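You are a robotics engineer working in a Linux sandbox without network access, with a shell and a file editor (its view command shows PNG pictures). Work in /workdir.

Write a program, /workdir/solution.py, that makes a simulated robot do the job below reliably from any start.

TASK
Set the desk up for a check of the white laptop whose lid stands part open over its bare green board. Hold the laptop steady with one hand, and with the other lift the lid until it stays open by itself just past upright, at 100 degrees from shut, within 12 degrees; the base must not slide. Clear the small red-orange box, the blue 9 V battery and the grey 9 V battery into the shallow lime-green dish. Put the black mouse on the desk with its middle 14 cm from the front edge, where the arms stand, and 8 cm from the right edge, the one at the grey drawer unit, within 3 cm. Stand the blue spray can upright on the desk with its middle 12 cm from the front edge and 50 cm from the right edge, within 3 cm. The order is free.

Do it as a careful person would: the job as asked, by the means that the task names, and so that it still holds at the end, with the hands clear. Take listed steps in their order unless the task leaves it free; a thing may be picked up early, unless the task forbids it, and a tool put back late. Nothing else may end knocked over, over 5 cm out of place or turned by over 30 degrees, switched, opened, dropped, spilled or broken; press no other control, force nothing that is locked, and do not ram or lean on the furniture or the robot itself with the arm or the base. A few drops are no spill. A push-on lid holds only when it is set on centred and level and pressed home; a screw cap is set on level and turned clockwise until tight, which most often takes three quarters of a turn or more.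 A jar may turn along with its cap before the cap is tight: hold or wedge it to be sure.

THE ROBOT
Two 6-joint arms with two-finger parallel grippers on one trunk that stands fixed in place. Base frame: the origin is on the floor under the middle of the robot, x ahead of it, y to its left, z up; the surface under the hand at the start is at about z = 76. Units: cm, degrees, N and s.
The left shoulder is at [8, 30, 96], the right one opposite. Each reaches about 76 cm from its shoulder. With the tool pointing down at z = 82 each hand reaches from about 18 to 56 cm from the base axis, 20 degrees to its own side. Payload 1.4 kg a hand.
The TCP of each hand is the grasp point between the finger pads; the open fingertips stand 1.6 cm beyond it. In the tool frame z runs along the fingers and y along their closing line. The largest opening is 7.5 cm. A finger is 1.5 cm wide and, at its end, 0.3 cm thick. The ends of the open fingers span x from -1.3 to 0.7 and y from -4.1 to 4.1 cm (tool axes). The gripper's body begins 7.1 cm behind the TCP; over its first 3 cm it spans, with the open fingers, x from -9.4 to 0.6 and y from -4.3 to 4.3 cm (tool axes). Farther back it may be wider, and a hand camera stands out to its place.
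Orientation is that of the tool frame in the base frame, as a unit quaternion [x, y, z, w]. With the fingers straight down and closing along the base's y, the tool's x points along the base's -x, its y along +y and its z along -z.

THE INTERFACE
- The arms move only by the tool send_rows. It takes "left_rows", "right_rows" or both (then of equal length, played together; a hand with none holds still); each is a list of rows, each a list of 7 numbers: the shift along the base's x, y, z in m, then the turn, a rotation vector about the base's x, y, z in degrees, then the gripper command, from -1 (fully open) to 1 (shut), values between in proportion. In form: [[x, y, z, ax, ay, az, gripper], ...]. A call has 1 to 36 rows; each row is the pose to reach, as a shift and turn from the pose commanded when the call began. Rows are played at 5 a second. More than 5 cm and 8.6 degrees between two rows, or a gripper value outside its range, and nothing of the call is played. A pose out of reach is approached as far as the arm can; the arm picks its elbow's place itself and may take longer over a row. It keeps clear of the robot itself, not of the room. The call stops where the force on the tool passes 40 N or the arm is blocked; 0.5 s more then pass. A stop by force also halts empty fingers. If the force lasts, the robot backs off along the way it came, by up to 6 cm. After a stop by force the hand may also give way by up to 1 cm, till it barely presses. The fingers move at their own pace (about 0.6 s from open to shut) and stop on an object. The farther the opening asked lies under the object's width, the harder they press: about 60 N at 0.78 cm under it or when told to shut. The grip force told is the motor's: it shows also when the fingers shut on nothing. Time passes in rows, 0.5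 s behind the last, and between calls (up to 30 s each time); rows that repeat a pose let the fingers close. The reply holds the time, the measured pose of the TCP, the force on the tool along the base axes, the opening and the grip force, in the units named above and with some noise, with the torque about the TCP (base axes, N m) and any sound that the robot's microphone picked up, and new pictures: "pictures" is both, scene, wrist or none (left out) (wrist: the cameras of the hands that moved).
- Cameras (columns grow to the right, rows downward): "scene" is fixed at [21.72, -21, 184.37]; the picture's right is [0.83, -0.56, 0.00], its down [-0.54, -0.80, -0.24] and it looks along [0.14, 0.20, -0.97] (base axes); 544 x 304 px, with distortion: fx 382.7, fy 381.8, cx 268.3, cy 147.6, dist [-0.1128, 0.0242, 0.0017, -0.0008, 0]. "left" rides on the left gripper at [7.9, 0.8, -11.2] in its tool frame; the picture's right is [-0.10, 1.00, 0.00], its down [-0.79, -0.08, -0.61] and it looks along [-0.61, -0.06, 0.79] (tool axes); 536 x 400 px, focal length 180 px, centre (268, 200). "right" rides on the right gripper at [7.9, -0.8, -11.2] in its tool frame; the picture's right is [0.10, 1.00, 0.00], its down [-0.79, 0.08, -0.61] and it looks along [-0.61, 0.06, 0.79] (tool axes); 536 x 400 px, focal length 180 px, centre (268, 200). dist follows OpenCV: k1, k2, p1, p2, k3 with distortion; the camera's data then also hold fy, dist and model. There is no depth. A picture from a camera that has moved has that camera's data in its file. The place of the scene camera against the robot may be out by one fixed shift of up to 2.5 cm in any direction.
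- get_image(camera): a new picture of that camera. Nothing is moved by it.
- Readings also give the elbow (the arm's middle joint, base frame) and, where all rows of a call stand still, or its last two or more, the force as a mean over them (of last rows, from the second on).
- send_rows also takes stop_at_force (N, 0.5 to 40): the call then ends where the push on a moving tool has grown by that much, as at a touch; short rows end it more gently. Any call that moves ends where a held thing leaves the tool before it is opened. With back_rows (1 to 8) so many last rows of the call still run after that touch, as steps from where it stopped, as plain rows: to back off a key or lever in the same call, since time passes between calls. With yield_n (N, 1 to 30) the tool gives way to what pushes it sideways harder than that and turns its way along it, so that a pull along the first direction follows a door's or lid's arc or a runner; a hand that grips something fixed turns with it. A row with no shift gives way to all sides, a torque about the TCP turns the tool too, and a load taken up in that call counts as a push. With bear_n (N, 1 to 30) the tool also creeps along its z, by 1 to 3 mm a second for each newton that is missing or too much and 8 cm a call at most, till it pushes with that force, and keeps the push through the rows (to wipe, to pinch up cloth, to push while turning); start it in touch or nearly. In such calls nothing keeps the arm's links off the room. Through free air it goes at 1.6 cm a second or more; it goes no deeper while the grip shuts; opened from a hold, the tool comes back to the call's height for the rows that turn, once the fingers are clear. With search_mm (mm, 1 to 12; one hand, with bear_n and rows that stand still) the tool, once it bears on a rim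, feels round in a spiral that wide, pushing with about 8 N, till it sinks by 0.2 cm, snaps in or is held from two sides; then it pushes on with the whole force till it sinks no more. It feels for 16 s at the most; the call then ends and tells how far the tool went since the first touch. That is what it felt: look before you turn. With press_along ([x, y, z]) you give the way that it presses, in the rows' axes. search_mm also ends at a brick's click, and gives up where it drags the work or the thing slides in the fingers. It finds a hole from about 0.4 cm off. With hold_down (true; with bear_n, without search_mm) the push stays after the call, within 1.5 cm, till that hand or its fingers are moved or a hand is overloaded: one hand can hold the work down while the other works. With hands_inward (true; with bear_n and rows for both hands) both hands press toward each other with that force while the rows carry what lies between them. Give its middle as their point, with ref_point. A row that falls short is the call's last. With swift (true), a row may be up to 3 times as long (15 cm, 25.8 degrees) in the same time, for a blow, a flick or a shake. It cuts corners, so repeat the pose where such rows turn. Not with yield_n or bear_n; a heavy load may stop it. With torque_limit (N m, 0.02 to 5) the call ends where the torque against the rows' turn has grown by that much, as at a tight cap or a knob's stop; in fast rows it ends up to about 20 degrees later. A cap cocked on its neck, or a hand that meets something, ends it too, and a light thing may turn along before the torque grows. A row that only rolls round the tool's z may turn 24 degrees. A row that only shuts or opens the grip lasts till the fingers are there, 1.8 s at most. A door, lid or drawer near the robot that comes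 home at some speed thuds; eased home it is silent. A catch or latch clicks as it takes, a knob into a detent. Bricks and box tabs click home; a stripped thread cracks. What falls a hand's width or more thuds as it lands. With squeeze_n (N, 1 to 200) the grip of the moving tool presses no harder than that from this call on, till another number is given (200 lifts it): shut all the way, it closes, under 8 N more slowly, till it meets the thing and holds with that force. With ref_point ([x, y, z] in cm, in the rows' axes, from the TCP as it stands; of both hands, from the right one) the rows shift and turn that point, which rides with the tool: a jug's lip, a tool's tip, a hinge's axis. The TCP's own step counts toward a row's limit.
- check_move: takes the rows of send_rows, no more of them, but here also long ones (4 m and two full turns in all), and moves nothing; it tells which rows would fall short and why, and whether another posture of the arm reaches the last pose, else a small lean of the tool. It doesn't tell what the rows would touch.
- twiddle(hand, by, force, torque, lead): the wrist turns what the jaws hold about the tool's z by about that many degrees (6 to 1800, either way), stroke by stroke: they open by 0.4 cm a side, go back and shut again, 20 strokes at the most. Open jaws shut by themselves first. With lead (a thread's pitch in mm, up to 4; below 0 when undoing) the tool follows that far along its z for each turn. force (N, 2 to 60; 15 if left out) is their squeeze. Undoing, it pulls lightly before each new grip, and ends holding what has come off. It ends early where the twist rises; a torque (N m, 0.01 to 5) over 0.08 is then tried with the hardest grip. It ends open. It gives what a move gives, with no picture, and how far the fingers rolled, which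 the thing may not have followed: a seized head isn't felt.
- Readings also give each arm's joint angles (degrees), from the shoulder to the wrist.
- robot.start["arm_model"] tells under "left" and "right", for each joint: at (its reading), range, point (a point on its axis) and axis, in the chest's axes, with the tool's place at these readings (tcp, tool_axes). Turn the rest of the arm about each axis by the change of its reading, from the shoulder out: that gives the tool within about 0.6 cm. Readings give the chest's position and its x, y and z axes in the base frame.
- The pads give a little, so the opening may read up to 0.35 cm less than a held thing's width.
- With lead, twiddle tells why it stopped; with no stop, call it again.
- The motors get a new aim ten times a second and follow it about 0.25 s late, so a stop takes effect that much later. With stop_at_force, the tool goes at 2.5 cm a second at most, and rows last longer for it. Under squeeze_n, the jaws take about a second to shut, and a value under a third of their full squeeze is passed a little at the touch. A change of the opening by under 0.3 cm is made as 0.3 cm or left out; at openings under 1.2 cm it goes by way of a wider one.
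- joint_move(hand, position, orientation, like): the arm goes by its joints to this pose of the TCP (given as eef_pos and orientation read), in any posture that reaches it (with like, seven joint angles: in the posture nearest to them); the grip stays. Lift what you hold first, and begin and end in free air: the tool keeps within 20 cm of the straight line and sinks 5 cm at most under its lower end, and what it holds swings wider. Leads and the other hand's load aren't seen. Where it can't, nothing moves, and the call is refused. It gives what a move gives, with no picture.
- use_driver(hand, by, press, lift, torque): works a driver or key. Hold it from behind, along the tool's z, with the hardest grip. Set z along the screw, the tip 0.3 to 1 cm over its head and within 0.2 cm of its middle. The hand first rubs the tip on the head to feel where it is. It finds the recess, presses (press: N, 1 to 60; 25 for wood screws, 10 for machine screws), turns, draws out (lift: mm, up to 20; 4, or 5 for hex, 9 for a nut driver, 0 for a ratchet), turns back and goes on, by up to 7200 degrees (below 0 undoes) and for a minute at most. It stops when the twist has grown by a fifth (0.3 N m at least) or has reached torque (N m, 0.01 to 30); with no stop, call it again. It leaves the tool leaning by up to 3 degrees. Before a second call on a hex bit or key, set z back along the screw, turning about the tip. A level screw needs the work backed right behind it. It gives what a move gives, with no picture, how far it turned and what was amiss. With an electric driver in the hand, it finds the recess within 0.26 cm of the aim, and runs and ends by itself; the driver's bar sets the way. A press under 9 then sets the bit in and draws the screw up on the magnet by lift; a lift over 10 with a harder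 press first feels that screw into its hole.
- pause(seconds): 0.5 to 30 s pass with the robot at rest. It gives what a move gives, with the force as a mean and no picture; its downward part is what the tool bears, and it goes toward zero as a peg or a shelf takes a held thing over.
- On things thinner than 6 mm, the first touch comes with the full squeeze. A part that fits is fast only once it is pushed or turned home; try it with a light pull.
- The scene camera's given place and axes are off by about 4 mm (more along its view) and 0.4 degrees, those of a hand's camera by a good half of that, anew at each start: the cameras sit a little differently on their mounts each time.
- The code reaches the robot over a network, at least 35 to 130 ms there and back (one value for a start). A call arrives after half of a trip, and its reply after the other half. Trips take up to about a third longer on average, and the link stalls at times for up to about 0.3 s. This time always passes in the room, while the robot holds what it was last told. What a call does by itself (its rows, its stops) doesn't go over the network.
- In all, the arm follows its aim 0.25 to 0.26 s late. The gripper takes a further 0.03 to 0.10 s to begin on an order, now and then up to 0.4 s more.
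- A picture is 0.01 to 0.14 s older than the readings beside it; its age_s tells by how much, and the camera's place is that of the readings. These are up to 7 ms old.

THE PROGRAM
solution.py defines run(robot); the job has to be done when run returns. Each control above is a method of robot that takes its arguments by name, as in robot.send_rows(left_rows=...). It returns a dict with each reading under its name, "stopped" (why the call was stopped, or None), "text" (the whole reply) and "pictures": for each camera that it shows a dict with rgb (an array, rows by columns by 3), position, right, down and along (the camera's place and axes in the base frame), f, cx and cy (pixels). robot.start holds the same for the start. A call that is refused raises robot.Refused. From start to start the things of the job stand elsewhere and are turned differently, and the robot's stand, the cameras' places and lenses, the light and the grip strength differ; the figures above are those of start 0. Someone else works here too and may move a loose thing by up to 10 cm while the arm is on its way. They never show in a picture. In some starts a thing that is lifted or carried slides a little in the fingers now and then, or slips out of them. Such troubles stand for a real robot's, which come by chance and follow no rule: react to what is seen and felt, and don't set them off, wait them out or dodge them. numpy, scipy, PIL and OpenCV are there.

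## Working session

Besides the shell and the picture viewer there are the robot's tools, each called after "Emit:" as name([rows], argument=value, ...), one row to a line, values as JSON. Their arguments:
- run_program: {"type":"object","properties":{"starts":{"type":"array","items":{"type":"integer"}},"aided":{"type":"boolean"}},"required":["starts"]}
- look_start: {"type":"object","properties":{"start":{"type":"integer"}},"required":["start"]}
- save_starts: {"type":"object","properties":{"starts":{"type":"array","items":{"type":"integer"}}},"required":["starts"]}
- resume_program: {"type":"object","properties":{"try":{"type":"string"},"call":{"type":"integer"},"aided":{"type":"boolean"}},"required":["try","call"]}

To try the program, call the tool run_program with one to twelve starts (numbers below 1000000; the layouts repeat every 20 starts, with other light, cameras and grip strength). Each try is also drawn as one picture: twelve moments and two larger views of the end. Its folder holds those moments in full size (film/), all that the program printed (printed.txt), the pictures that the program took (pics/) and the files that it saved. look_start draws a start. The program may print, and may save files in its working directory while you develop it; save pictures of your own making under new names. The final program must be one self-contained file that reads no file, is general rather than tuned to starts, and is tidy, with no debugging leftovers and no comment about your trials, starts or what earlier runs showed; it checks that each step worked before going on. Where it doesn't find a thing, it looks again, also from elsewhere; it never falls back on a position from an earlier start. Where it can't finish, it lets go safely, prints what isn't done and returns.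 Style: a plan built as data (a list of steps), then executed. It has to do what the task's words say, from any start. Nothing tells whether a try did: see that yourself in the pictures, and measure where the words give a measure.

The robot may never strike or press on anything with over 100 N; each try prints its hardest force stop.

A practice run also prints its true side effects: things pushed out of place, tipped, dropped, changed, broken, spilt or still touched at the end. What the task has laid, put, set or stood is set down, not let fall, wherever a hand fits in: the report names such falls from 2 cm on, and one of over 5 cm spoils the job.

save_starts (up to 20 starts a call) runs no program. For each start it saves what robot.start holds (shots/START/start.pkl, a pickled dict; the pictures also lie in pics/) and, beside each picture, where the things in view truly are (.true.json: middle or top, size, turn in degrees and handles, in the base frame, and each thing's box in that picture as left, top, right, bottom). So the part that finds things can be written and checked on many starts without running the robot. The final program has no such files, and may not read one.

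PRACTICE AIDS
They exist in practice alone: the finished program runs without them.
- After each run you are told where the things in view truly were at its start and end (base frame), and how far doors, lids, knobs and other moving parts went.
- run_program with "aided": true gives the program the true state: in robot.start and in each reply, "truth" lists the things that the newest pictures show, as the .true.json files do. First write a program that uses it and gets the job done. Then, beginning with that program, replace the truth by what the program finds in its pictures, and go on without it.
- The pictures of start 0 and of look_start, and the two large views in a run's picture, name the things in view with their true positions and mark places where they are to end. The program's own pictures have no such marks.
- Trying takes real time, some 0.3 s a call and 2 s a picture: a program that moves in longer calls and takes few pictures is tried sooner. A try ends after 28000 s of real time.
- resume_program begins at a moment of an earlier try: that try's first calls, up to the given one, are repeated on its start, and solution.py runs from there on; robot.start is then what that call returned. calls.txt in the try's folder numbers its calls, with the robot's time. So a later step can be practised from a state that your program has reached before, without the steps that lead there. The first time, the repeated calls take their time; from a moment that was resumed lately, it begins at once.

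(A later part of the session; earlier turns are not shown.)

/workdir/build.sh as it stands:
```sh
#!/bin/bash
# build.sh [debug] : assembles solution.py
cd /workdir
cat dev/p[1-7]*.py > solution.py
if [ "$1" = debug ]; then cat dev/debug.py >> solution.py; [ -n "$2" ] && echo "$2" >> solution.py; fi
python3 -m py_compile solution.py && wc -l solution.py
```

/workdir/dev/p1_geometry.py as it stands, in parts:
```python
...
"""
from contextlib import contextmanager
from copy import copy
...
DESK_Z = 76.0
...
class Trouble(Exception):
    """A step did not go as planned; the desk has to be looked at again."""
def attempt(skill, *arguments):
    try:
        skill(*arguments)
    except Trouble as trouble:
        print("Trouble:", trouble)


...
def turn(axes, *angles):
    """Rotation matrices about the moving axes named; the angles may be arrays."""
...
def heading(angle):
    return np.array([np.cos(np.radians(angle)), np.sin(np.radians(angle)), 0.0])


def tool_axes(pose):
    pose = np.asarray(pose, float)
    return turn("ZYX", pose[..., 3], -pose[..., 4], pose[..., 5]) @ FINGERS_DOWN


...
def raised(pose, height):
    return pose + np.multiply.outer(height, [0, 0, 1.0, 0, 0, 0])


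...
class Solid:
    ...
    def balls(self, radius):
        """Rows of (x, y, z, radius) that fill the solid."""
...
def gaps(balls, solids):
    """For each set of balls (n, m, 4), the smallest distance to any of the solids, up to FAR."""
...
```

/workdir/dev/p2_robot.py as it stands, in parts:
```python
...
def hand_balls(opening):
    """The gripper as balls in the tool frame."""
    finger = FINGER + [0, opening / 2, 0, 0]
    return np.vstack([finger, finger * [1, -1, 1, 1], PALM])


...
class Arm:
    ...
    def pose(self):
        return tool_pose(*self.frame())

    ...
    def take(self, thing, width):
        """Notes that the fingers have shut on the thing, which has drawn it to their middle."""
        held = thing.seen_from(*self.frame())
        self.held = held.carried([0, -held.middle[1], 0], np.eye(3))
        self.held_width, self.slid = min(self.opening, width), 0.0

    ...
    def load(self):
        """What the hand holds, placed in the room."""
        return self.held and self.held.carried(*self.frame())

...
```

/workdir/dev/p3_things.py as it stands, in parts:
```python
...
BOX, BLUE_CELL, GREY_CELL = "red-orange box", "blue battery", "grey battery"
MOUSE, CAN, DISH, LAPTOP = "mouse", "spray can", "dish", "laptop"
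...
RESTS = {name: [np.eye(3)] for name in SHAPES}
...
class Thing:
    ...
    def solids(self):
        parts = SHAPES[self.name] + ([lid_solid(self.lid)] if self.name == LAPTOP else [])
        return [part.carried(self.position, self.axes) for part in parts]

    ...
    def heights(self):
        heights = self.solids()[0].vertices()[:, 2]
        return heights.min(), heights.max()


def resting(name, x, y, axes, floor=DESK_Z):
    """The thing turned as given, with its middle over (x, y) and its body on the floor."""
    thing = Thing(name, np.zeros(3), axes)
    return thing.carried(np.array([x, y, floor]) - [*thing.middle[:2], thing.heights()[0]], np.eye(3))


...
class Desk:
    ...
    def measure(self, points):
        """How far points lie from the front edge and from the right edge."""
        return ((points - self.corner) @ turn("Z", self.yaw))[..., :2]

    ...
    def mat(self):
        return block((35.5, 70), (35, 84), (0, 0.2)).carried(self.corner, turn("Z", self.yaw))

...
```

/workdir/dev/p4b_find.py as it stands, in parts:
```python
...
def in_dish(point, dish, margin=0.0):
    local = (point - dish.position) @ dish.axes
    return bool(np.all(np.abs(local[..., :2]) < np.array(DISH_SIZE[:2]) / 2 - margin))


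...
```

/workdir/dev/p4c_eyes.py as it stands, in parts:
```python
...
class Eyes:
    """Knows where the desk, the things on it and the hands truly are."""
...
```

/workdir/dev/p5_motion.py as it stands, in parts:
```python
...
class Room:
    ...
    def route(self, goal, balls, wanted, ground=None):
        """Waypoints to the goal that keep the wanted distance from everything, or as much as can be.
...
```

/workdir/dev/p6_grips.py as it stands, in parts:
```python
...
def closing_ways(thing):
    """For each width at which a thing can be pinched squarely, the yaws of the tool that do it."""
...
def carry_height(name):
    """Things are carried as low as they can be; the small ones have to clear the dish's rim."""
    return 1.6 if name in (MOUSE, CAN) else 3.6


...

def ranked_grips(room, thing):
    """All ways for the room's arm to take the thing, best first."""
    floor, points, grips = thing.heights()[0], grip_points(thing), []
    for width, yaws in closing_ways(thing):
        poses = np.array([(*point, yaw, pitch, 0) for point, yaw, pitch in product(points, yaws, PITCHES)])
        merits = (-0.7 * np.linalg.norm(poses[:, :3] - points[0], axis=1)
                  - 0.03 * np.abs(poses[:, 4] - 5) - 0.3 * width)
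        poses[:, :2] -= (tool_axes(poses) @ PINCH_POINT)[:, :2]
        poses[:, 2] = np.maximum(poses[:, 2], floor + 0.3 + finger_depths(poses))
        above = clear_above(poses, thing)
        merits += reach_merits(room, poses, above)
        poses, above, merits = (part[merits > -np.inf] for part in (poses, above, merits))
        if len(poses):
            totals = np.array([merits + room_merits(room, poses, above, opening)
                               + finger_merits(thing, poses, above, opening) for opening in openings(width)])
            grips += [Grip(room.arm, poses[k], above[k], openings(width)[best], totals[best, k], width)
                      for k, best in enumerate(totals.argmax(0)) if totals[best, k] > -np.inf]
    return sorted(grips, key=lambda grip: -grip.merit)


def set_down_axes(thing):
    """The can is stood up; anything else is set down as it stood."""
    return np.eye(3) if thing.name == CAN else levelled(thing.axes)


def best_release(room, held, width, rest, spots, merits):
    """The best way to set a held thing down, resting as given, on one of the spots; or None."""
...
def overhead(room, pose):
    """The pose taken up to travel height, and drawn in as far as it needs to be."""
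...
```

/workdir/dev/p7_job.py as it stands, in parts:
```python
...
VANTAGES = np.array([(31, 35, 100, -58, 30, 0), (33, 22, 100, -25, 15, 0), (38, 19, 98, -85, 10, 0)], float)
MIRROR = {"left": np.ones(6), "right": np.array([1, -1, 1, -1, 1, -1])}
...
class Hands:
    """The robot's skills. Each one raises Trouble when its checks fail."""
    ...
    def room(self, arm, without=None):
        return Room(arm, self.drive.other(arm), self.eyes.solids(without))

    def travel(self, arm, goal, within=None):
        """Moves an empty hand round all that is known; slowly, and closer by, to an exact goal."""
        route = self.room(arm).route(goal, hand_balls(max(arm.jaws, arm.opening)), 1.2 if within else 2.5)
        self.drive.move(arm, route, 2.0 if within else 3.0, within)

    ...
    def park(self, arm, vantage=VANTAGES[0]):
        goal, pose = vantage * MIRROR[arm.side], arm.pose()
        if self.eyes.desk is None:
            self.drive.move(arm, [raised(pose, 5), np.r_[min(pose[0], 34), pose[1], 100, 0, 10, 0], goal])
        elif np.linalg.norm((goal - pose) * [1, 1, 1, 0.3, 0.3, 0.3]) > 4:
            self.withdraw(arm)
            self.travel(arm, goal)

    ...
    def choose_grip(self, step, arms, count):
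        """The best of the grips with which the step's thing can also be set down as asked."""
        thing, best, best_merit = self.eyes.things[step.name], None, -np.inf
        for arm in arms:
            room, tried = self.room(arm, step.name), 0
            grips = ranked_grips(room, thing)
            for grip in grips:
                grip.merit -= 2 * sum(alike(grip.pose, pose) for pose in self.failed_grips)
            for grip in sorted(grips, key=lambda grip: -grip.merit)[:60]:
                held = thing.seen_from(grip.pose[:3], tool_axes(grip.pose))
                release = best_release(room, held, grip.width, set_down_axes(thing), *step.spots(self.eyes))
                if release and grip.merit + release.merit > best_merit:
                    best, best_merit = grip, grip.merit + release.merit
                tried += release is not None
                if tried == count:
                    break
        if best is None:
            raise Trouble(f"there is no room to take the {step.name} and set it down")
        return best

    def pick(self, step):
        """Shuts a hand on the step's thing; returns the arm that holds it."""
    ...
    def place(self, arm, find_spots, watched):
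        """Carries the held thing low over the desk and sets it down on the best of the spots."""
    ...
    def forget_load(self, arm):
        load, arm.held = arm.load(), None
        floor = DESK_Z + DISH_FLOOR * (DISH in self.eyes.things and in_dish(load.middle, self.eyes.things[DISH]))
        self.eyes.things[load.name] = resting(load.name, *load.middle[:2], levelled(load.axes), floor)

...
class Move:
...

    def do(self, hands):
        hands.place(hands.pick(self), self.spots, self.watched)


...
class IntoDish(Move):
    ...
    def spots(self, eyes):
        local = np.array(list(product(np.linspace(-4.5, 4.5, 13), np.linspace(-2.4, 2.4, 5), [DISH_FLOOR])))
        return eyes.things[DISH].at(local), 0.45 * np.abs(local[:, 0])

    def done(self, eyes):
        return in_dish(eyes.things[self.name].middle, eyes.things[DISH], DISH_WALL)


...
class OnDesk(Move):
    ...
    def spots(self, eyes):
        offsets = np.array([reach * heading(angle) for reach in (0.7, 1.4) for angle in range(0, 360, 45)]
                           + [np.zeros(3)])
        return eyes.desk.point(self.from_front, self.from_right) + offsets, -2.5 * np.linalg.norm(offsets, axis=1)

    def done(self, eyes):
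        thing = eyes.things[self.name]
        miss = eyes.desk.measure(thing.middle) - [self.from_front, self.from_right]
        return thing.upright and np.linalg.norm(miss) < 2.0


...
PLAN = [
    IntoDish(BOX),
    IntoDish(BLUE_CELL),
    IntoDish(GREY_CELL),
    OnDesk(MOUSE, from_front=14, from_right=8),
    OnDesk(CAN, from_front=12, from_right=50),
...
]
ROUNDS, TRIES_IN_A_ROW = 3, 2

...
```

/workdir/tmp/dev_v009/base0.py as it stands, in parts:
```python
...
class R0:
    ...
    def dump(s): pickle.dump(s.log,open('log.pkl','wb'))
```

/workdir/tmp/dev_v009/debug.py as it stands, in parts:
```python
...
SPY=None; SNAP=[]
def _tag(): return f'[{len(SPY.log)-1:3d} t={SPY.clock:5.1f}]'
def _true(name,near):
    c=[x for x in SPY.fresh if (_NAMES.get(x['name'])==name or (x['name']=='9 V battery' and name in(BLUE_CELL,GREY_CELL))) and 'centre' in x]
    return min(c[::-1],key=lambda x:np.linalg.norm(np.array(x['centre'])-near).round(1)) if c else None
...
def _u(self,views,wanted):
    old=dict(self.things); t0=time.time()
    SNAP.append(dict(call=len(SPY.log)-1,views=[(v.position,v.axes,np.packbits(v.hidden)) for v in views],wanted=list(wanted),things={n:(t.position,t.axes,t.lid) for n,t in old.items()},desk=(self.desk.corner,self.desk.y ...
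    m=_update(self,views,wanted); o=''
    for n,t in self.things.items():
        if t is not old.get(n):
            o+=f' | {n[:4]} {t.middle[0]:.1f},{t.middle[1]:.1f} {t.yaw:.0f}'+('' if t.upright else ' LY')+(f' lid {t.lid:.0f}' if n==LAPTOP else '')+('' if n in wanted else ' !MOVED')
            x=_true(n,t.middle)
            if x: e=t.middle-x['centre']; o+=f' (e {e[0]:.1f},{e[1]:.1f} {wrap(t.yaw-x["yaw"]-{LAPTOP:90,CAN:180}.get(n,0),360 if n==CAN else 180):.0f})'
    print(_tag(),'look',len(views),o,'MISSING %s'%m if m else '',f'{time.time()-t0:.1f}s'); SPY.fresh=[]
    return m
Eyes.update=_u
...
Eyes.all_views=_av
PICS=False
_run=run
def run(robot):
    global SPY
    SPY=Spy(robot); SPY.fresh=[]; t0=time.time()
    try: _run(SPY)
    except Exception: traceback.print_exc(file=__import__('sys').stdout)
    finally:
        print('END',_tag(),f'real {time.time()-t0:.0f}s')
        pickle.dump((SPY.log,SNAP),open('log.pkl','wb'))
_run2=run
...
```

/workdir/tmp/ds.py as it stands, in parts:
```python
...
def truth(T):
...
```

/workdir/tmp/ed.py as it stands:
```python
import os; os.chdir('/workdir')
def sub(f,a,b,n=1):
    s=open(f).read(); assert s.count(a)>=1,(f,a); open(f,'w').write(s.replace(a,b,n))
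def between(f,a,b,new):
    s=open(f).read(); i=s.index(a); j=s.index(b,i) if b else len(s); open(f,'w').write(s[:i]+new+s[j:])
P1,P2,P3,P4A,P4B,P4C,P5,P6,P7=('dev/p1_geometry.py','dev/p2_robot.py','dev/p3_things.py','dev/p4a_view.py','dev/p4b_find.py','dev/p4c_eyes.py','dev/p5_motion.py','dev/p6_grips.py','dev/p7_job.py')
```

```bash
cd /workdir/tmp; cat > e21.py <<'E'
from ed import *
sub(P6,'''    for width, yaws in closing_ways(thing):
''','''    ways = closing_ways(thing)
    for width, yaws in ways:
''')
sub(P6,'- 0.3 * width)','- 0.3 * (width - min(way[0] for way in ways)))')
sub(P6,'''    """All ways for the room's arm to take the thing, best first."""''','''    """All ways for the room's arm to take the thing."""''')
sub(P6,'    return sorted(grips, key=lambda grip: -grip.merit)\n','    return grips\n')
sub(P6,'def ranked_grips','def possible_grips')
sub(P7,'ranked_grips','possible_grips')
sub(P7,'''        if best is None:
            raise Trouble(f"there is no room to take the {step.name} and set it down")
        return best
''','''        if best is None:
            raise Trouble(f"there is no room to take the {step.name} and set it down")
        return best
''')
sub(P7,'''    def do(self, hands):
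        hands.place(hands.pick(self), self.spots, self.watched)
''','''    def ease(self, hands):
        try:
            return hands.choose_grip(self, hands.arms, 1).merit
        except Trouble:
            return -np.inf

    def do(self, hands):
        hands.place(hands.pick(self), self.spots, self.watched)
''')
sub(P7,'''    def do(self, hands):
        if hands.eyes''','''    def ease(self, hands):
        """The lid waits till nothing else that can be done stands in the hands' way."""
        return -5.0

    def do(self, hands):
        if hands.eyes''')
between(P7,'ROUNDS, TRIES_IN_A_ROW',None,'''TRIES, EASY = 6, 4.4


def in_sight(step, eyes):
    return eyes.missing.isdisjoint([step.name, *step.watched])


def next_step(steps, hands):
    """The first step that leaves the hand ample room; failing that, the one that leaves it most."""
    eases = []
    for step in steps:
        eases.append(step.ease(hands))
        if eases[-1] >= EASY:
            break
    return steps[np.argmax(eases)]


def run(robot):
    hands = Hands(robot)
    eyes, tries = hands.eyes, Counter()
    attempt(hands.survey)
    while steps := [step for step in PLAN
                    if tries[step.name] < TRIES and in_sight(step, eyes) and not step.done(eyes)]:
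        step = next_step(steps, hands)
        tries[step.name] += 1
        print("Step:", step)
        attempt(step.do, hands)
        for arm in hands.arms:
            attempt(hands.free, arm)
        attempt(hands.survey)
    for step in PLAN:
        print("Done:" if in_sight(step, eyes) and step.done(eyes) else "NOT done:", step)
''')
sub(P1,'from contextlib','from collections import Counter\nfrom contextlib')
E
python3 e21.py; cat > t13.py <<'E'
# offline planning test with true things, free order; args: start[:seed]
from ds import *
class R:
    Refused=ValueError
def free_spot(E,t):
    return min(gaps(t.balls()[None],E.solids(t.name)+[E.desk.mat()])[0]-1.5,E.desk.measure(t.middle).min()-(6 if t.name==DISH else 2.5))>0 and (t.name==DISH or not in_dish(t.middle,E.things[DISH],-2))
for arg in sys.argv[1:]:
    s,*seed=map(int,arg.split(':'))
    st,T=load(s); r=R(); r.start=st; H=Hands(r); E=H.eyes; E.things,E.desk=truth(T); note=''
    if seed:
        rng=np.random.default_rng(seed[0]*100+s)
        for n in rng.choice([BOX,BLUE_CELL,GREY_CELL,MOUSE,CAN],2,replace=False):
            for _ in range(50):
                t=E.things[n]; p=t.middle+rng.uniform(3,10)*heading(rng.uniform(0,360)); ax=turn('Z',rng.uniform(0,360))
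                if seed[0]>=100: ax=ax@RESTS[n][min(1,len(RESTS[n])-1)]
                if n==CAN and seed[0]>=100: ax=ax@turn('Z',rng.uniform(75,285))
                t=resting(n,*p[:2],ax)
                if free_spot(E,t): E.things[n]=t; note+=f' {n[:4]}@{E.desk.measure(t.middle).round()}'; break
    def put(a,p): a.read_position,a.read_axes=p[:3].copy(),tool_axes(p)
    def go(a,route,step=3,within=None):
        put(a,route[-1]); a.opening=a.jaws if not a.held else a.opening
    H.drive.move=go; H.drive.follow=go
    for a in H.arms: put(a,VANTAGES[0]*MIRROR[a.side])
    out=f'{arg}{note}:'; todo=list(PLAN[:5]); t0=time.time()
    while todo:
      step=next_step(todo,H); todo.remove(step)
      try:
        g=H.choose_grip(step,H.arms,3); a=g.arm; a.jaws=g.opening
        H.travel(a,overhead(H.room(a),g.above)); H.travel(a,g.above,.5); put(a,g.pose); a.opening=g.width; th=E.things.pop(step.name); a.take(th,g.width); put(a,raised(g.pose,carry_height(step.name)))
        rel=best_release(H.room(a),a.held,g.width,set_down_axes(th),*step.spots(E)); over=raised(rel.pose,carry_height(step.name)-(0.4 if step.watched else 0))
        way=H.room(a).route(over,np.vstack([hand_balls(a.opening),a.held.balls()]),1.4,E.ground); top=max(way[:,2])-max(over[2],a.pose()[2])
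        put(a,rel.pose); H.forget_load(a); a.opening=a.jaws=rel.opening; put(a,rel.above); H.park(a)
        out+=f' | {step.name[:4]} {a.side[0]} p{g.pose[4]:.0f} {g.merit:.1f}/{rel.merit:.1f}'+(f' UP{top:.1f}' if top>.3 else '')
      except Trouble as e:
        out+=f' | TROUBLE {step.name[:4]} {str(e)[9:24]}'
        for a in H.arms:
            if a.held: H.forget_load(a)
            put(a,VANTAGES[0]*MIRROR[a.side])
    print(out,f'{time.time()-t0:.0f}s',flush=True)
E
time (seq 0 19 | OMP_NUM_THREADS=1 xargs -P 2 -n 2 python3 t13.py | sort -n)
```

```text
0: | red- l p-10 5.1/9.3 | blue l p0 5.0/9.6 | grey r p10 5.5/8.5 | mous r p-10 4.8/8.1 | spra l p30 4.0/8.1 9s
1: | red- l p10 5.6/9.3 | grey r p10 5.6/10.0 | mous r p10 5.3/8.1 | spra l p20 4.0/7.7 | blue l p40 4.3/7.6 9s
2: | red- l p0 5.2/9.2 | blue l p10 5.3/9.9 | grey r p10 5.2/7.6 | mous r p10 5.4/8.1 | spra l p-30 4.1/8.1 8s
3: | red- l p10 5.5/8.2 | blue l p0 5.5/9.1 | grey r p0 5.5/7.4 | spra l p40 4.1/7.6 | mous r p-10 4.1/8.1 12s
4: | red- r p10 5.7/9.3 | blue l p10 5.3/9.9 | grey r p10 5.5/7.2 | mous r p-10 4.7/8.1 | spra l p10 4.1/7.6 8s
5: | red- l p0 5.6/9.4 | blue r p40 3.8/8.8 | grey r p-10 5.0/5.8 UP0.7 | mous r p10 5.4/8.1 | spra r p40 4.1/7.6 14s
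6: | blue l p20 5.1/9.8 | grey r p10 5.6/9.9 | mous r p10 5.3/8.1 | red- l p30 4.4/6.8 UP3.0 | spra l p30 4.0/8.1 13s
7: | red- l p10 5.5/9.1 | blue l p0 5.6/9.7 | grey r p0 5.4/7.3 | spra l p30 3.9/7.9 | mous r p-20 3.5/8.1 11s
8: | red- l p10 5.2/9.4 | blue l p0 5.4/10.0 | grey l p10 5.6/7.4 | mous r p10 5.4/8.1 | spra l p20 4.0/7.7 9s
9: | red- l p10 5.4/8.9 | blue l p10 5.5/9.2 | spra l p-30 4.1/8.1 | grey l p30 4.0/8.5 | mous r p0 4.0/8.1 12s
10: | red- r p10 5.5/9.2 | grey r p10 5.5/9.9 | mous r p10 5.4/8.1 | spra l p10 4.0/7.6 | blue l p10 5.4/7.9 13s
11: | red- l p-10 5.2/9.4 | blue l p10 5.6/9.9 | grey r p10 4.6/7.5 | mous r p0 5.0/8.1 | spra l p10 4.1/7.6 10s
12: | red- l p10 5.5/9.4 | blue l p10 5.3/9.9 | grey r p10 5.5/7.2 | mous r p10 5.2/8.1 | spra l p10 4.1/7.6 8s
13: | red- l p10 5.5/9.3 | blue l p0 5.6/10.0 | grey r p10 5.7/7.4 | mous r p-10 5.0/8.1 | spra l p-30 4.1/8.1 10s
14: | blue l p40 4.7/9.3 | grey r p0 5.2/9.8 | mous r p-10 4.9/8.1 | spra l p10 4.0/7.6 | red- l p0 4.5/7.2 UP0.7 11s
15: | grey r p0 5.4/9.9 | blue r p30 4.2/9.6 | spra l p30 4.0/8.1 | red- l p10 5.1/6.8 UP0.7 | mous r p40 3.9/8.0 15s
16: | blue l p10 5.5/9.9 | grey r p10 5.2/9.9 | mous r p-10 4.7/8.1 | red- l p40 2.7/8.0 UP0.7 | spra l p10 4.0/7.6 12s
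17: | red- r p40 4.8/9.3 | blue l p10 5.1/9.1 | grey r p10 5.2/7.6 | mous r p10 5.4/8.1 | spra l p20 4.0/7.7 10s
18: | red- l p10 5.7/9.4 | blue l p0 5.4/9.9 | grey r p0 5.3/7.8 | mous r p10 5.4/8.1 | spra l p40 4.1/7.6 10s
19: | blue l p0 5.5/9.7 | grey r p0 5.4/9.9 | mous r p-10 4.7/8.1 | spra l p10 4.1/7.6 | red- l p0 5.3/7.2 UP1.4 11s
real	1m55.841s
user	3m29.836s
sys	0m9.332s
```

```bash
cd /workdir/tmp; python3 - <<'E'
from ed import *
sub(P7,'hands.choose_grip(self, hands.arms, 1).merit','hands.choose_grip(self, hands.arms, 3).merit')
sub('dev/debug.py','PICS=False\n','''_ls=Eyes.load_shift
def _lsh(self,arm,view,shifts):
    r=_ls(self,arm,view,shifts); load=arm.load(); x=_true(load.name,load.middle)
    LOADS.append(dict(call=len(SPY.log)-1,view=(view.position,view.axes,np.packbits(view.hidden)),load=(load.name,load.position,load.axes),r=r,things={n:(t.position,t.axes,t.lid) for n,t in self.things.items()},desk=(self.desk.corner,self.desk.yaw),true=x and x['centre']))
    e=(load.middle+[0,0,.8*(load.name==CAN)]-x['centre']).round(1) if x else None
    print(_tag(),'  load',load.name[:4],'shift',r.round(2),'model-true',e,'bottom %.1f'%(load.heights()[0]-DESK_Z),'w',arm.opening)
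    return r
Eyes.load_shift=_lsh
LOADS=[]
PICS=False
''')
sub('dev/debug.py',"pickle.dump((SPY.log,SNAP),open('log.pkl','wb'))","pickle.dump((SPY.log,SNAP),open('log.pkl','wb')); pickle.dump(LOADS,open('loads.pkl','wb'))")
sub('dev/debug.py',"    print(_tag(),'look',","    if o or m or not any(a.held for a in self.arms): print(_tag(),'look',")
sub('dev/debug.py',"f'{time.time()-t0:.1f}s'); SPY.fresh=[]","f'{time.time()-t0:.1f}s')\n    SPY.fresh=[]")
E
cd ..; ./build.sh debug
```

```text
1776 solution.py
```

Emit:
run_program(starts=[1,2,3,14], aided=true)

```text
start 1: the program ran to its end; ended at 566 s after 339 calls; force stops 0; side effects: none; picture: runs/012_start1/film.png
truly, at the start (base frame, cm): opened laptop middle [61.7, -9.3, 76.9], turned -100.0 degrees; laptop lid middle [66.1, -10.1, 85.7], turned to 55.0 degrees (shut 0.0, open 130.0); wireless mouse middle [29.7, -18.9, 77.5], turned -171.0 degrees; bare desk edge top [37.5, 41.0, 76.0], turned -90.0 degrees; small orange box middle [36.6, 13.8, 77.2], turned -135.0 degrees; green parts dish middle [34.8, 0.8, 76.9], turned -104.0 degrees; 9 V battery middle [59.3, 17.0, 78.4], turned 99.0 degrees; 9 V battery middle [47.0, -4.3, 78.4], turned -114.0 degrees; contact cleaner can middle [52.8, 27.8, 81.3], turned -30.0 degrees; spray button middle [51.6, 28.0, 87.7], slid to -0.0 (shut 0.0, open 0.2); old toothbrush middle [66.0, 25.7, 77.3], turned 37.0 degrees; touchpad bracket middle [64.8, 45.2, 76.2], turned -94.0 degrees; keyboard ribbon middle [71.8, 31.5, 77.2], its own corners [[66.8, 32.8, 76.5], [66.8, 30.4, 76.9], [76.8, 30.1, 77.0], [77.0, 32.5, 77.0]], 100% lying open; laptop fan middle [59.9, 0.2, 77.2], turned to 0.0 degrees (shut 0.0, open 360.0); woven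 work mat middle [77.3, 30.0, 76.1], turned -92.0 degrees; laptop top case middle [78.3, 32.9, 76.8], turned -93.0 degrees
truly, at the end (base frame, cm): opened laptop middle [61.4, -9.1, 76.9], turned -101.0 degrees; laptop lid middle [65.7, -9.9, 85.7], turned to 54.4 degrees (shut 0.0, open 130.0); wireless mouse middle [39.2, -20.7, 77.5], turned -171.0 degrees; bare desk edge top [37.5, 41.0, 76.0], turned -90.0 degrees; small orange box middle [34.6, 4.4, 77.6], turned 171.0 degrees; green parts dish middle [34.1, 0.9, 76.9], turned -103.0 degrees; 9 V battery middle [59.3, 17.0, 78.4], turned 99.0 degrees; 9 V battery middle [33.4, -2.4, 78.8], turned -100.0 degrees; contact cleaner can middle [52.0, 26.4, 81.3], turned -36.0 degrees; spray button middle [50.8, 26.8, 87.7], slid to -0.0 (shut 0.0, open 0.2); touchpad bracket middle [64.8, 45.2, 76.2], turned -94.0 degrees; old toothbrush middle [66.0, 25.7, 77.3], turned 37.0 degrees
truly, parts that move: laptop lid turns from 0 (shut) to 130 (open) degrees: 55 at the start, 54.4 to 55 on the way, 54.4 at the end; spray button slides from 0 (shut) to 2 (open) mm: -0 at the start, -0 to -0 on the way, -0 at the end; laptop fan turns from 0 (shut) to 360 (open) degrees: 0 at the start, 0 to 0 on the way, -0 at the end; tape roll turns from 0 (shut) to 360 (open) degrees: -0 at the start, -0 to -0 on the way, -0 at the end
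Trouble: there is no room to set the spray can down
Trouble: there is no room to set the spray can down
Trouble: there is no room to set the spray can down
Trouble: there is no room to set the spray can down
Trouble: there is no room to set the spray can down
Trouble: there is no room to set the spray can down
Trouble: there is no room to set the spray can down
Trouble: there is no room to set the spray can down
Trouble: there is no room to set the spray can down
Trouble: there is no room to set the spray can down
Trouble: there is no room to set the spray can down
Trouble: there is no room to set the spray can down
Trouble: there is no room to take the blue battery and set it down
Trouble: there is no room to take the blue battery and set it down
Trouble: there is no room to take the blue battery and set it down
Trouble: there is no room to take the blue battery and set it down
Trouble: there is no room to take the blue battery and set it down
Trouble: there is no room to take the blue battery and set it down
Trouble: the press was stopped
Trouble: the press was stopped
Trouble: the press was stopped
Trouble: the press was stopped
Trouble: the press was stopped
Trouble: the press was stopped
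NOT done: put the blue battery into the dish
NOT done: stand the spray can 12 cm from the front and 50 cm from the right
NOT done: hold the laptop and lift its lid to 100 degrees
END [339 t=565.9] real 651s

start 2: the program ran to its end; ended at 475 s after 298 calls; force stops 0; side effects: none; picture: runs/012_start2/film.png
truly, at the start (base frame, cm): opened laptop middle [61.7, -9.3, 76.9], turned -100.0 degrees; laptop lid middle [66.1, -10.1, 85.7], turned to 55.0 degrees (shut 0.0, open 130.0); wireless mouse middle [30.6, -15.6, 77.5], turned -48.0 degrees; bare desk edge top [37.5, 41.0, 76.0], turned -90.0 degrees; small orange box middle [40.0, 29.1, 77.2], turned -51.0 degrees; green parts dish middle [35.2, 4.3, 76.9], turned -79.0 degrees; 9 V battery middle [43.8, 22.9, 78.4], turned 178.0 degrees; 9 V battery middle [37.7, -14.3, 78.4], turned 98.0 degrees; contact cleaner can middle [53.1, 22.9, 81.3], turned -105.0 degrees; spray button middle [53.0, 24.1, 87.7], slid to -0.0 (shut 0.0, open 0.2); old toothbrush middle [66.0, 25.7, 77.3], turned 37.0 degrees; touchpad bracket middle [64.8, 45.2, 76.2], turned -94.0 degrees; keyboard ribbon middle [71.8, 31.5, 77.2], its own corners [[66.8, 32.8, 76.5], [66.8, 30.4, 76.9], [76.8, 30.1, 77.0], [77.0, 32.5, 77.0]], 100% lying open; laptop fan middle [59.9, 0.2, 77.2], turned to 0.0 degrees (shut 0.0, open 360.0); woven work mat middle [77.3, 30.0, 76.1], turned -92.0 degrees; laptop top case middle [78.3, 32.9, 76.8], turned -93.0 degrees
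truly, at the end (base frame, cm): opened laptop middle [61.3, -9.1, 76.9], turned -101.0 degrees; laptop lid middle [65.7, -9.9, 85.7], turned to 54.4 degrees (shut 0.0, open 130.0); wireless mouse middle [39.1, -21.3, 77.5], turned -48.0 degrees; bare desk edge top [37.5, 41.0, 76.0], turned -90.0 degrees; small orange box middle [35.8, 1.5, 77.6], turned -69.0 degrees; green parts dish middle [35.2, 4.3, 76.9], turned -79.0 degrees; 9 V battery middle [34.4, 8.3, 78.8], turned -168.0 degrees; 9 V battery middle [35.0, 5.7, 78.8], turned -172.0 degrees; contact cleaner can middle [37.1, 20.7, 81.3], turned -108.0 degrees; spray button middle [37.1, 22.0, 87.7], slid to -0.0 (shut 0.0, open 0.2); old toothbrush middle [66.0, 25.7, 77.3], turned 37.0 degrees; touchpad bracket middle [64.8, 45.2, 76.2], turned -94.0 degrees
truly, parts that move: laptop lid turns from 0 (shut) to 130 (open) degrees: 55 at the start, 54.4 to 55 on the way, 54.4 at the end; spray button slides from 0 (shut) to 2 (open) mm: -0 at the start, -0 to -0 on the way, -0 at the end; laptop fan turns from 0 (shut) to 360 (open) degrees: 0 at the start, 0 to 0 on the way, -0 at the end; tape roll turns from 0 (shut) to 360 (open) degrees: -0 at the start, -0 to -0 on the way, -0 at the end
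Trouble: the press was stopped
Trouble: the press was stopped
Trouble: the press was stopped
Trouble: the press was stopped
Trouble: the press was stopped
Trouble: the press was stopped
NOT done: hold the laptop and lift its lid to 100 degrees
END [298 t=474.5] real 555s

start 3: the program ran to its end; ended at 393 s after 241 calls; force stops 0; side effects: none; picture: runs/012_start3/film.png
truly, at the start (base frame, cm): opened laptop middle [51.7, -14.3, 76.9], turned -100.0 degrees; laptop lid middle [56.1, -15.1, 85.7], turned to 55.0 degrees (shut 0.0, open 130.0); wireless mouse middle [19.0, -11.7, 77.5], turned -73.0 degrees; bare desk edge top [27.5, 36.0, 76.0], turned -90.0 degrees; small orange box middle [35.2, 14.2, 77.2], turned -50.0 degrees; green parts dish middle [22.5, 3.3, 76.9], turned -168.0 degrees; 9 V battery middle [33.8, 4.5, 78.4], turned 165.0 degrees; 9 V battery middle [29.6, -6.6, 78.4], turned 13.0 degrees; contact cleaner can middle [41.9, 22.0, 81.3], turned 122.0 degrees; spray button middle [42.9, 21.2, 87.7], slid to -0.0 (shut 0.0, open 0.2); old toothbrush middle [56.0, 20.7, 77.3], turned 37.0 degrees; touchpad bracket middle [54.8, 40.2, 76.2], turned -94.0 degrees; keyboard ribbon middle [61.8, 26.5, 77.2], its own corners [[56.8, 27.8, 76.5], [56.8, 25.4, 76.9], [66.8, 25.1, 77.0], [67.0, 27.5, 77.0]], 100% lying open; woven work mat middle [67.3, 25.0, 76.1], turned -92.0 degrees; laptop top case middle [68.3, 27.9, 76.8], turned -93.0 degrees; laptop fan middle [49.9, -4.8, 77.2], turned to 0.0 degrees (shut 0.0, open 360.0)
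truly, at the end (base frame, cm): opened laptop middle [51.4, -14.1, 76.9], turned -101.0 degrees; laptop lid middle [55.8, -15.0, 85.7], turned to 54.5 degrees (shut 0.0, open 130.0); wireless mouse middle [23.6, -19.3, 77.5], turned -69.0 degrees; bare desk edge top [27.5, 36.0, 76.0], turned -90.0 degrees; small orange box middle [25.7, 2.9, 77.6], turned 1.0 degrees; green parts dish middle [23.3, 3.7, 76.9], turned -167.0 degrees; 9 V battery middle [26.1, 7.1, 78.8], turned 177.0 degrees; 9 V battery middle [20.6, 3.3, 78.8], turned 8.0 degrees; contact cleaner can middle [27.5, 15.7, 81.3], turned 117.0 degrees; spray button middle [28.4, 14.9, 87.7], slid to -0.0 (shut 0.0, open 0.2); touchpad bracket middle [54.8, 40.2, 76.2], turned -94.0 degrees; old toothbrush middle [56.0, 20.7, 77.3], turned 37.0 degrees; laptop fan middle [49.7, -4.6, 77.2], turned to 0.0 degrees (shut 0.0, open 360.0); keyboard ribbon middle [61.8, 26.5, 77.2], its own corners [[56.8, 27.8, 76.5], [56.8, 25.4, 76.9], [66.8, 25.1, 77.0], [67.0, 27.5, 77.0]], 100% lying open; woven work mat middle [67.3, 25.0, 76.1], turned -92.0 degrees; laptop top case middle [68.3, 27.9, 76.8], turned -93.0 degrees
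truly, parts that move: laptop lid turns from 0 (shut) to 130 (open) degrees: 55 at the start, 54.5 to 55 on the way, 54.5 at the end; spray button slides from 0 (shut) to 2 (open) mm: -0 at the start, -0 to -0 on the way, -0 at the end; laptop fan turns from 0 (shut) to 360 (open) degrees: 0 at the start, 0 to 0 on the way, 0 at the end; tape roll turns from 0 (shut) to 360 (open) degrees: -0 at the start, -0 to -0 on the way, -0 at the end
Trouble: there is no room to take the mouse and set it down
Trouble: the press was stopped
Trouble: the press was stopped
Trouble: the press was stopped
Trouble: the press was stopped
Trouble: the press was stopped
Trouble: the press was stopped
Trouble: there is no room to take the mouse and set it down
Trouble: there is no room to take the mouse and set it down
Trouble: there is no room to take the mouse and set it down
Trouble: there is no room to take the mouse and set it down
Trouble: there is no room to take the mouse and set it down
NOT done: stand the mouse 14 cm from the front and 8 cm from the right
NOT done: hold the laptop and lift its lid to 100 degrees
END [241 t=384.6] real 473s

start 14: the program ran to its end; ended at 446 s after 275 calls; force stops 0; side effects: none; picture: runs/012_start14/film.png
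truly, at the start (base frame, cm): opened laptop middle [51.7, -9.3, 76.9], turned -100.0 degrees; laptop lid middle [56.1, -10.1, 85.7], turned to 55.0 degrees (shut 0.0, open 130.0); wireless mouse middle [21.8, -10.1, 77.5], turned -68.0 degrees; small orange box middle [33.4, 21.7, 77.2], turned -37.0 degrees; green parts dish middle [25.8, 5.1, 76.9], turned -22.0 degrees; 9 V battery middle [39.2, 27.3, 78.4], turned 106.0 degrees; 9 V battery middle [29.1, -13.5, 78.4], turned 98.0 degrees; contact cleaner can middle [43.3, 21.6, 81.3], turned 21.0 degrees; spray button middle [42.4, 20.8, 87.7], slid to -0.0 (shut 0.0, open 0.2); old toothbrush middle [56.0, 25.7, 77.3], turned 37.0 degrees; touchpad bracket middle [54.8, 45.2, 76.2], turned -94.0 degrees; keyboard ribbon middle [61.8, 31.5, 77.2], its own corners [[56.8, 32.8, 76.5], [56.8, 30.4, 76.9], [66.8, 30.1, 77.0], [67.0, 32.5, 77.0]], 100% lying open; woven work mat middle [67.3, 30.0, 76.1], turned -92.0 degrees; laptop top case middle [68.3, 32.9, 76.8], turned -93.0 degrees; red precision screwdriver middle [64.1, 17.9, 76.9], turned 86.0 degrees; laptop fan middle [49.9, 0.2, 77.2], turned to 0.0 degrees (shut 0.0, open 360.0)
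truly, at the end (base frame, cm): opened laptop middle [51.6, -9.3, 76.9], turned -101.0 degrees; laptop lid middle [56.0, -10.1, 85.7], turned to 54.6 degrees (shut 0.0, open 130.0); wireless mouse middle [29.8, -21.4, 77.5], turned -64.0 degrees; bare desk edge top [27.5, 41.0, 76.0], turned -90.0 degrees; small orange box middle [29.2, 3.4, 77.6], turned -113.0 degrees; green parts dish middle [25.8, 5.1, 76.9], turned -22.0 degrees; 9 V battery middle [22.2, 6.3, 78.8], turned -15.0 degrees; 9 V battery middle [25.5, 4.9, 78.8], turned -36.0 degrees; contact cleaner can middle [27.6, 20.9, 81.3], turned 28.0 degrees; spray button middle [26.8, 20.0, 87.7], slid to -0.0 (shut 0.0, open 0.2); touchpad bracket middle [54.8, 45.2, 76.2], turned -94.0 degrees; old toothbrush middle [56.0, 25.7, 77.3], turned 37.0 degrees; keyboard ribbon middle [61.8, 31.5, 77.2], its own corners [[56.8, 32.8, 76.5], [56.8, 30.4, 76.9], [66.8, 30.1, 77.0], [67.0, 32.5, 77.0]], 100% lying open; dead cell bin middle [71.0, -49.0, 100.2], turned -90.0 degrees; top grey unit drawer middle [64.4, -59.0, 85.4], slid to 0.0 (shut 0.0, open 36.5); woven work mat middle [67.3, 30.0, 76.1], turned -92.0 degrees
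truly, parts that move: laptop lid turns from 0 (shut) to 130 (open) degrees: 55 at the start, 54.6 to 55 on the way, 54.6 at the end; spray button slides from 0 (shut) to 2 (open) mm: -0 at the start, -0 to -0 on the way, -0 at the end; laptop fan turns from 0 (shut) to 360 (open) degrees: 0 at the start, 0 to 0 on the way, 0 at the end; top grey unit drawer slides from 0 (shut) to 365 (open) mm: 0 at the start, 0 to 0 on the way, 0 at the end; second grey unit drawer slides from 0 (shut) to 365 (open) mm: 0 at the start, 0 to 0 on the way, 0 at the end; tape roll turns from 0 (shut) to 360 (open) degrees: -0 at the start, -0 to -0 on the way, -0 at the end
Trouble: the press was stopped
Trouble: the press was stopped
Trouble: the press was stopped
Trouble: the press was stopped
Trouble: the press was stopped
Trouble: the press was stopped
NOT done: hold the laptop and lift its lid to 100 degrees
END [275 t=445.8] real 543s
```

```bash
cd /workdir/runs; grep -h -m2 -A1 STOPPED 012_start*/debug.txt | cut -c1-260; grep -h -m3 lean 012_start*/debug.txt; echo; grep -n -m1 -A22 "Step: stand the spray" 012_start1/debug.txt | cut -c1-200; echo; grep -n -m1 -A22 "Step: stand the mouse" 012_start3/debug.txt | cut -c1-240
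```

```text
   STOPPED 260 stopped in row 9 (left hand): the arm was blocked; the commanded pose is now the measured one
[260 t=405.0]   lean [ 54.   -5.6  78.2  56.1  -0.1 -28.4] [-0.4  1.8  2. ]
--
   STOPPED 275 stopped in row 9 (left hand): the arm was blocked (hand on something outside); the commanded pose is now the measured one
[275 t=435.4]   lean [ 54.   -5.5  78.2  56.5  -0.2 -28.2] [1.1 0.2 1.3]
--
   STOPPED 199 stopped in row 9 (left hand): the arm was blocked; the commanded pose is now the measured one
[199 t=293.9]   lean [ 43.9  -5.   78.   50.9  -0.8 -27.7] [-0.5  2.   1.8]
--
   STOPPED 214 stopped in row 9 (left hand): the arm was blocked; the commanded pose is now the measured one
[214 t=323.2]   lean [ 43.9  -5.   78.   50.9  -0.1 -28. ] [1.8 0.5 2.4]
--
   STOPPED 199 stopped in row 9 (left hand): the arm was blocked (hand on something outside); the commanded pose is now the measured one
[199 t=280.6]   lean [ 54.   -4.8  78.4  56.5  -1.  -27.8] [-1.9  2.2  1.7]
--
   STOPPED 215 stopped in row 9 (left hand): the arm was blocked (hand on something outside); the commanded pose is now the measured one
[215 t=311.4]   lean [ 53.9  -4.7  78.4  56.6  -1.  -28. ] [-4.5  3.   2.5]
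--
   STOPPED 149 stopped in row 9 (left hand): the arm was blocked (hand on something outside); the commanded pose is now the measured one
[149 t=234.2]   lean [ 43.8 -10.1  78.6  46.8  -1.7 -28.3] [-1.8  3.5  3.6]
--
   STOPPED 163 stopped in row 9 (left hand): the arm was blocked (hand on something outside); the commanded pose is now the measured one
[163 t=262.1]   lean [ 43.7 -10.2  78.7  46.5  -2.4 -28.8] [-2.6  3.7  2.9]
[260 t=405.0]   lean [ 54.   -5.6  78.2  56.1  -0.1 -28.4] [-0.4  1.8  2. ]
[275 t=435.4]   lean [ 54.   -5.5  78.2  56.5  -0.2 -28.2] [1.1 0.2 1.3]
[292 t=468.0]   lean [ 54.   -5.5  78.1  56.6  -0.3 -28.4] [-0.8  0.1  3. ]
[199 t=293.9]   lean [ 43.9  -5.   78.   50.9  -0.8 -27.7] [-0.5  2.   1.8]
[214 t=323.2]   lean [ 43.9  -5.   78.   50.9  -0.1 -28. ] [1.8 0.5 2.4]
[228 t=351.6]   lean [ 43.9  -5.1  78.1  50.9  -0.8 -28. ] [1.2 0.3 2.9]
[199 t=280.6]   lean [ 54.   -4.8  78.4  56.5  -1.  -27.8] [-1.9  2.2  1.7]
[215 t=311.4]   lean [ 53.9  -4.7  78.4  56.6  -1.  -28. ] [-4.5  3.   2.5]
[230 t=340.7]   lean [ 54.   -4.5  78.4  56.9  -0.9 -28.4] [-2.7  3.   3.1]
[149 t=234.2]   lean [ 43.8 -10.1  78.6  46.8  -1.7 -28.3] [-1.8  3.5  3.6]
[163 t=262.1]   lean [ 43.7 -10.2  78.7  46.5  -2.4 -28.8] [-2.6  3.7  2.9]
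[177 t=289.9]   lean [ 43.6 -10.1  78.7  46.6  -1.5 -28.7] [-1.7  4.1  4.3]

75:Step: stand the spray can 12 cm from the front and 50 cm from the right
76-[ 85 t=128.9]   grip left [ 52.1  27.3  83.7 315.   20.    0. ] open 7.5 merit 4.0 0.7s
77-[ 87 t=134.8] look 1  | spra 52.6,27.0 171 (e -0.2,-0.8 21)  0.1s
78-[ 87 t=134.8]   grip left [ 52.3  27.3  83.7 315.   20.    0. ] open 7.5 merit 4.7 0.6s
79-[ 89 t=139.9]   lower left [ 52.3  27.3  83.7 315.   20.    0. ] from [ 0.04 -0.06] miss [-0.    0.02 -0.14  0.04  0.12 -0.07] calls 1 F [-1.9 -0.1  0.6]
80-[ 90 t=142.8]   jaws left 0 -> 4.51
81-[ 91 t=142.8]   load spra shift [-0.42  0.42 -0.  ] model-true [ 0.2 -0.6  0. ] bottom 0.0 w 4.51
82-[ 94 t=145.6]   load spra shift [0.  0.  0.6] model-true [-0.3 -0.4  0. ] bottom 1.7 w 4.51
83-[ 96 t=147.0]   load spra shift [0.  0.  0.1] model-true [-0.2 -0.4  0.6] bottom 1.8 w 4.51
84-Trouble: there is no room to set the spray can down
85-Trouble: there is no room to set the spray can down
86-[ 98 t=151.1]   jaws left 6.9 -> 6.91
87-[104 t=157.0] look 3  | lapt 61.7,-10.0 -10 lid 54 (e 0.0,-0.7 0) | dish 34.3,-0.1 78 (e 0.2,-1.0 0) | blue 59.1,16.1 -79 (e -0.2,-0.9 2) | red- 34.7,3.3 -2 (e 0.1,-1.1 6) | grey 33.4,-3.4 -98 (e 0
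88-[104 t=157.0]   grip left [58.6 16.  79.9 11.2 30.   0. ] open 6.0 merit 1.9 0.3s
89-[104 t=157.0]   grip left [ 51.7  26.9  83.7 315.   20.    0. ] open 7.5 merit 4.0 0.6s
90-Step: stand the spray can 12 cm from the front and 50 cm from the right
91-[104 t=157.0]   grip left [ 51.7  26.9  83.7 315.   20.    0. ] open 7.5 merit 4.0 0.7s
92-[106 t=162.7] look 1  | spra 52.2,26.7 171 (e -0.1,-0.7 21)  0.1s
93-[106 t=162.7]   grip left [ 51.9  26.9  83.7 315.   20.    0. ] open 7.5 merit 4.6 0.6s
94-[109 t=168.9]   lower left [ 51.9  26.9  83.7 315.   20.    0. ] from [ 0.2  -0.01] miss [ 0.02 -0.01 -0.06 -0.03 -0.08 -0.19] calls 2 F [ 3.1 -0.2 -0.5]
95-[110 t=171.6]   jaws left 0 -> 4.52
96-[111 t=171.6]   load spra shift [-0.25  0.25 -0.  ] model-true [ 0.2 -0.7 -0. ] bottom -0.0 w 4.52
97-[114 t=174.2]   load spra shift [0.  0.  0.7] model-true [-0.1 -0.4 -0. ] bottom 1.6 w 4.52

102:Step: stand the mouse 14 cm from the front and 8 cm from the right
103-[131 t=190.2]   grip right [ 20.  -11.4  78.   18.8 -10.    0. ] open 7.5 merit 4.1 1.1s
104-[133 t=197.6]   align [ 0.98 -2.05  0.76 -0.48 -0.34  0.03]
105-[133 t=197.6] look 1  | mous 19.2,-11.7 -70 (e 0.2,-0.0 3)  0.1s
106-[133 t=197.6]   grip right [ 20.2 -11.4  78.   20.  -10.    0. ] open 7.5 merit 3.0 0.5s
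107-[133 t=197.6]   route right [ 21. -13.  92.  19. -10.   0.] [ 21. -12.  86.  17. -11.   0.] [ 20. -11.  82.  20. -10.   0.] 0.1s
108-[135 t=200.7] look 1  | mous 15.7,-11.6 -10 (e -7.9,7.7 59)  0.1s
109-Trouble: there is no room to take the mouse and set it down
110-[140 t=207.2]   align [ 1.48  2.08 -0.81  0.37 -0.41  0.28]
111-[140 t=207.2] look 3  | lapt 51.7,-14.5 -10 lid 53 (e -0.0,-0.2 0) | dish 23.5,3.8 12 (e 0.2,0.1 -0) | mous 13.9,-11.8 -4 (e -9.7,7.5 65) | red- 25.8,3.1 4 (e 0.1,0.2 3) | grey 20.7,3.7 -4 (e 0.1,0.4 -12) | blue 26.2,7.2 25 (e 0.1,0.1 2
112-Step: hold the laptop and lift its lid to 100 degrees
113-[141 t=213.8]   jaws left 0 -> 0.0
114-[142 t=219.2]   jaws right 0 -> 0.0
115-[144 t=226.0]   align [ 1.11  1.06 -0.59  0.94 -0.1   0.04]
116-[144 t=226.0] look 1   0.1s
117-[146 t=228.1] look 1   0.1s
118-[148 t=231.3]   lower left [ 43.8  -9.8  78.5  46.9   0.  -28. ] from [-0.08 -0.15] miss [ 0.24  0.02  0.16  0.48 -0.04 -0.44] calls 1 F [ 0.2 -0.8  2.8]
119-   STOPPED 149 stopped in row 9 (left hand): the arm was blocked (hand on something outside); the commanded pose is now the measured one
120-[149 t=234.2]   lean [ 43.8 -10.1  78.6  46.8  -1.7 -28.3] [-1.8  3.5  3.6]
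121-Trouble: the press was stopped
122-[154 t=243.6]   align [ 0.48 -1.59  0.59 -0.86 -0.51  0.18]
123-[154 t=243.6] look 3  | lapt 51.6,-14.5 -10 lid 54 (e 0.0,-0.3 1) | dish 23.5,3.7 12 (e 0.2,0.0 -0) | red- 25.9,3.1 -5 (e 0.2,0.2 -6) | grey 20.8,3.5 0 (e 0.2,0.2 -8) | blue 26.3,7.2 31 (e 0.2,0.1 34) | spra 27.7,15.8 -42 (e 0.2,0.1 21)
124-Step: hold the laptop and lift its lid to 100 degrees
```

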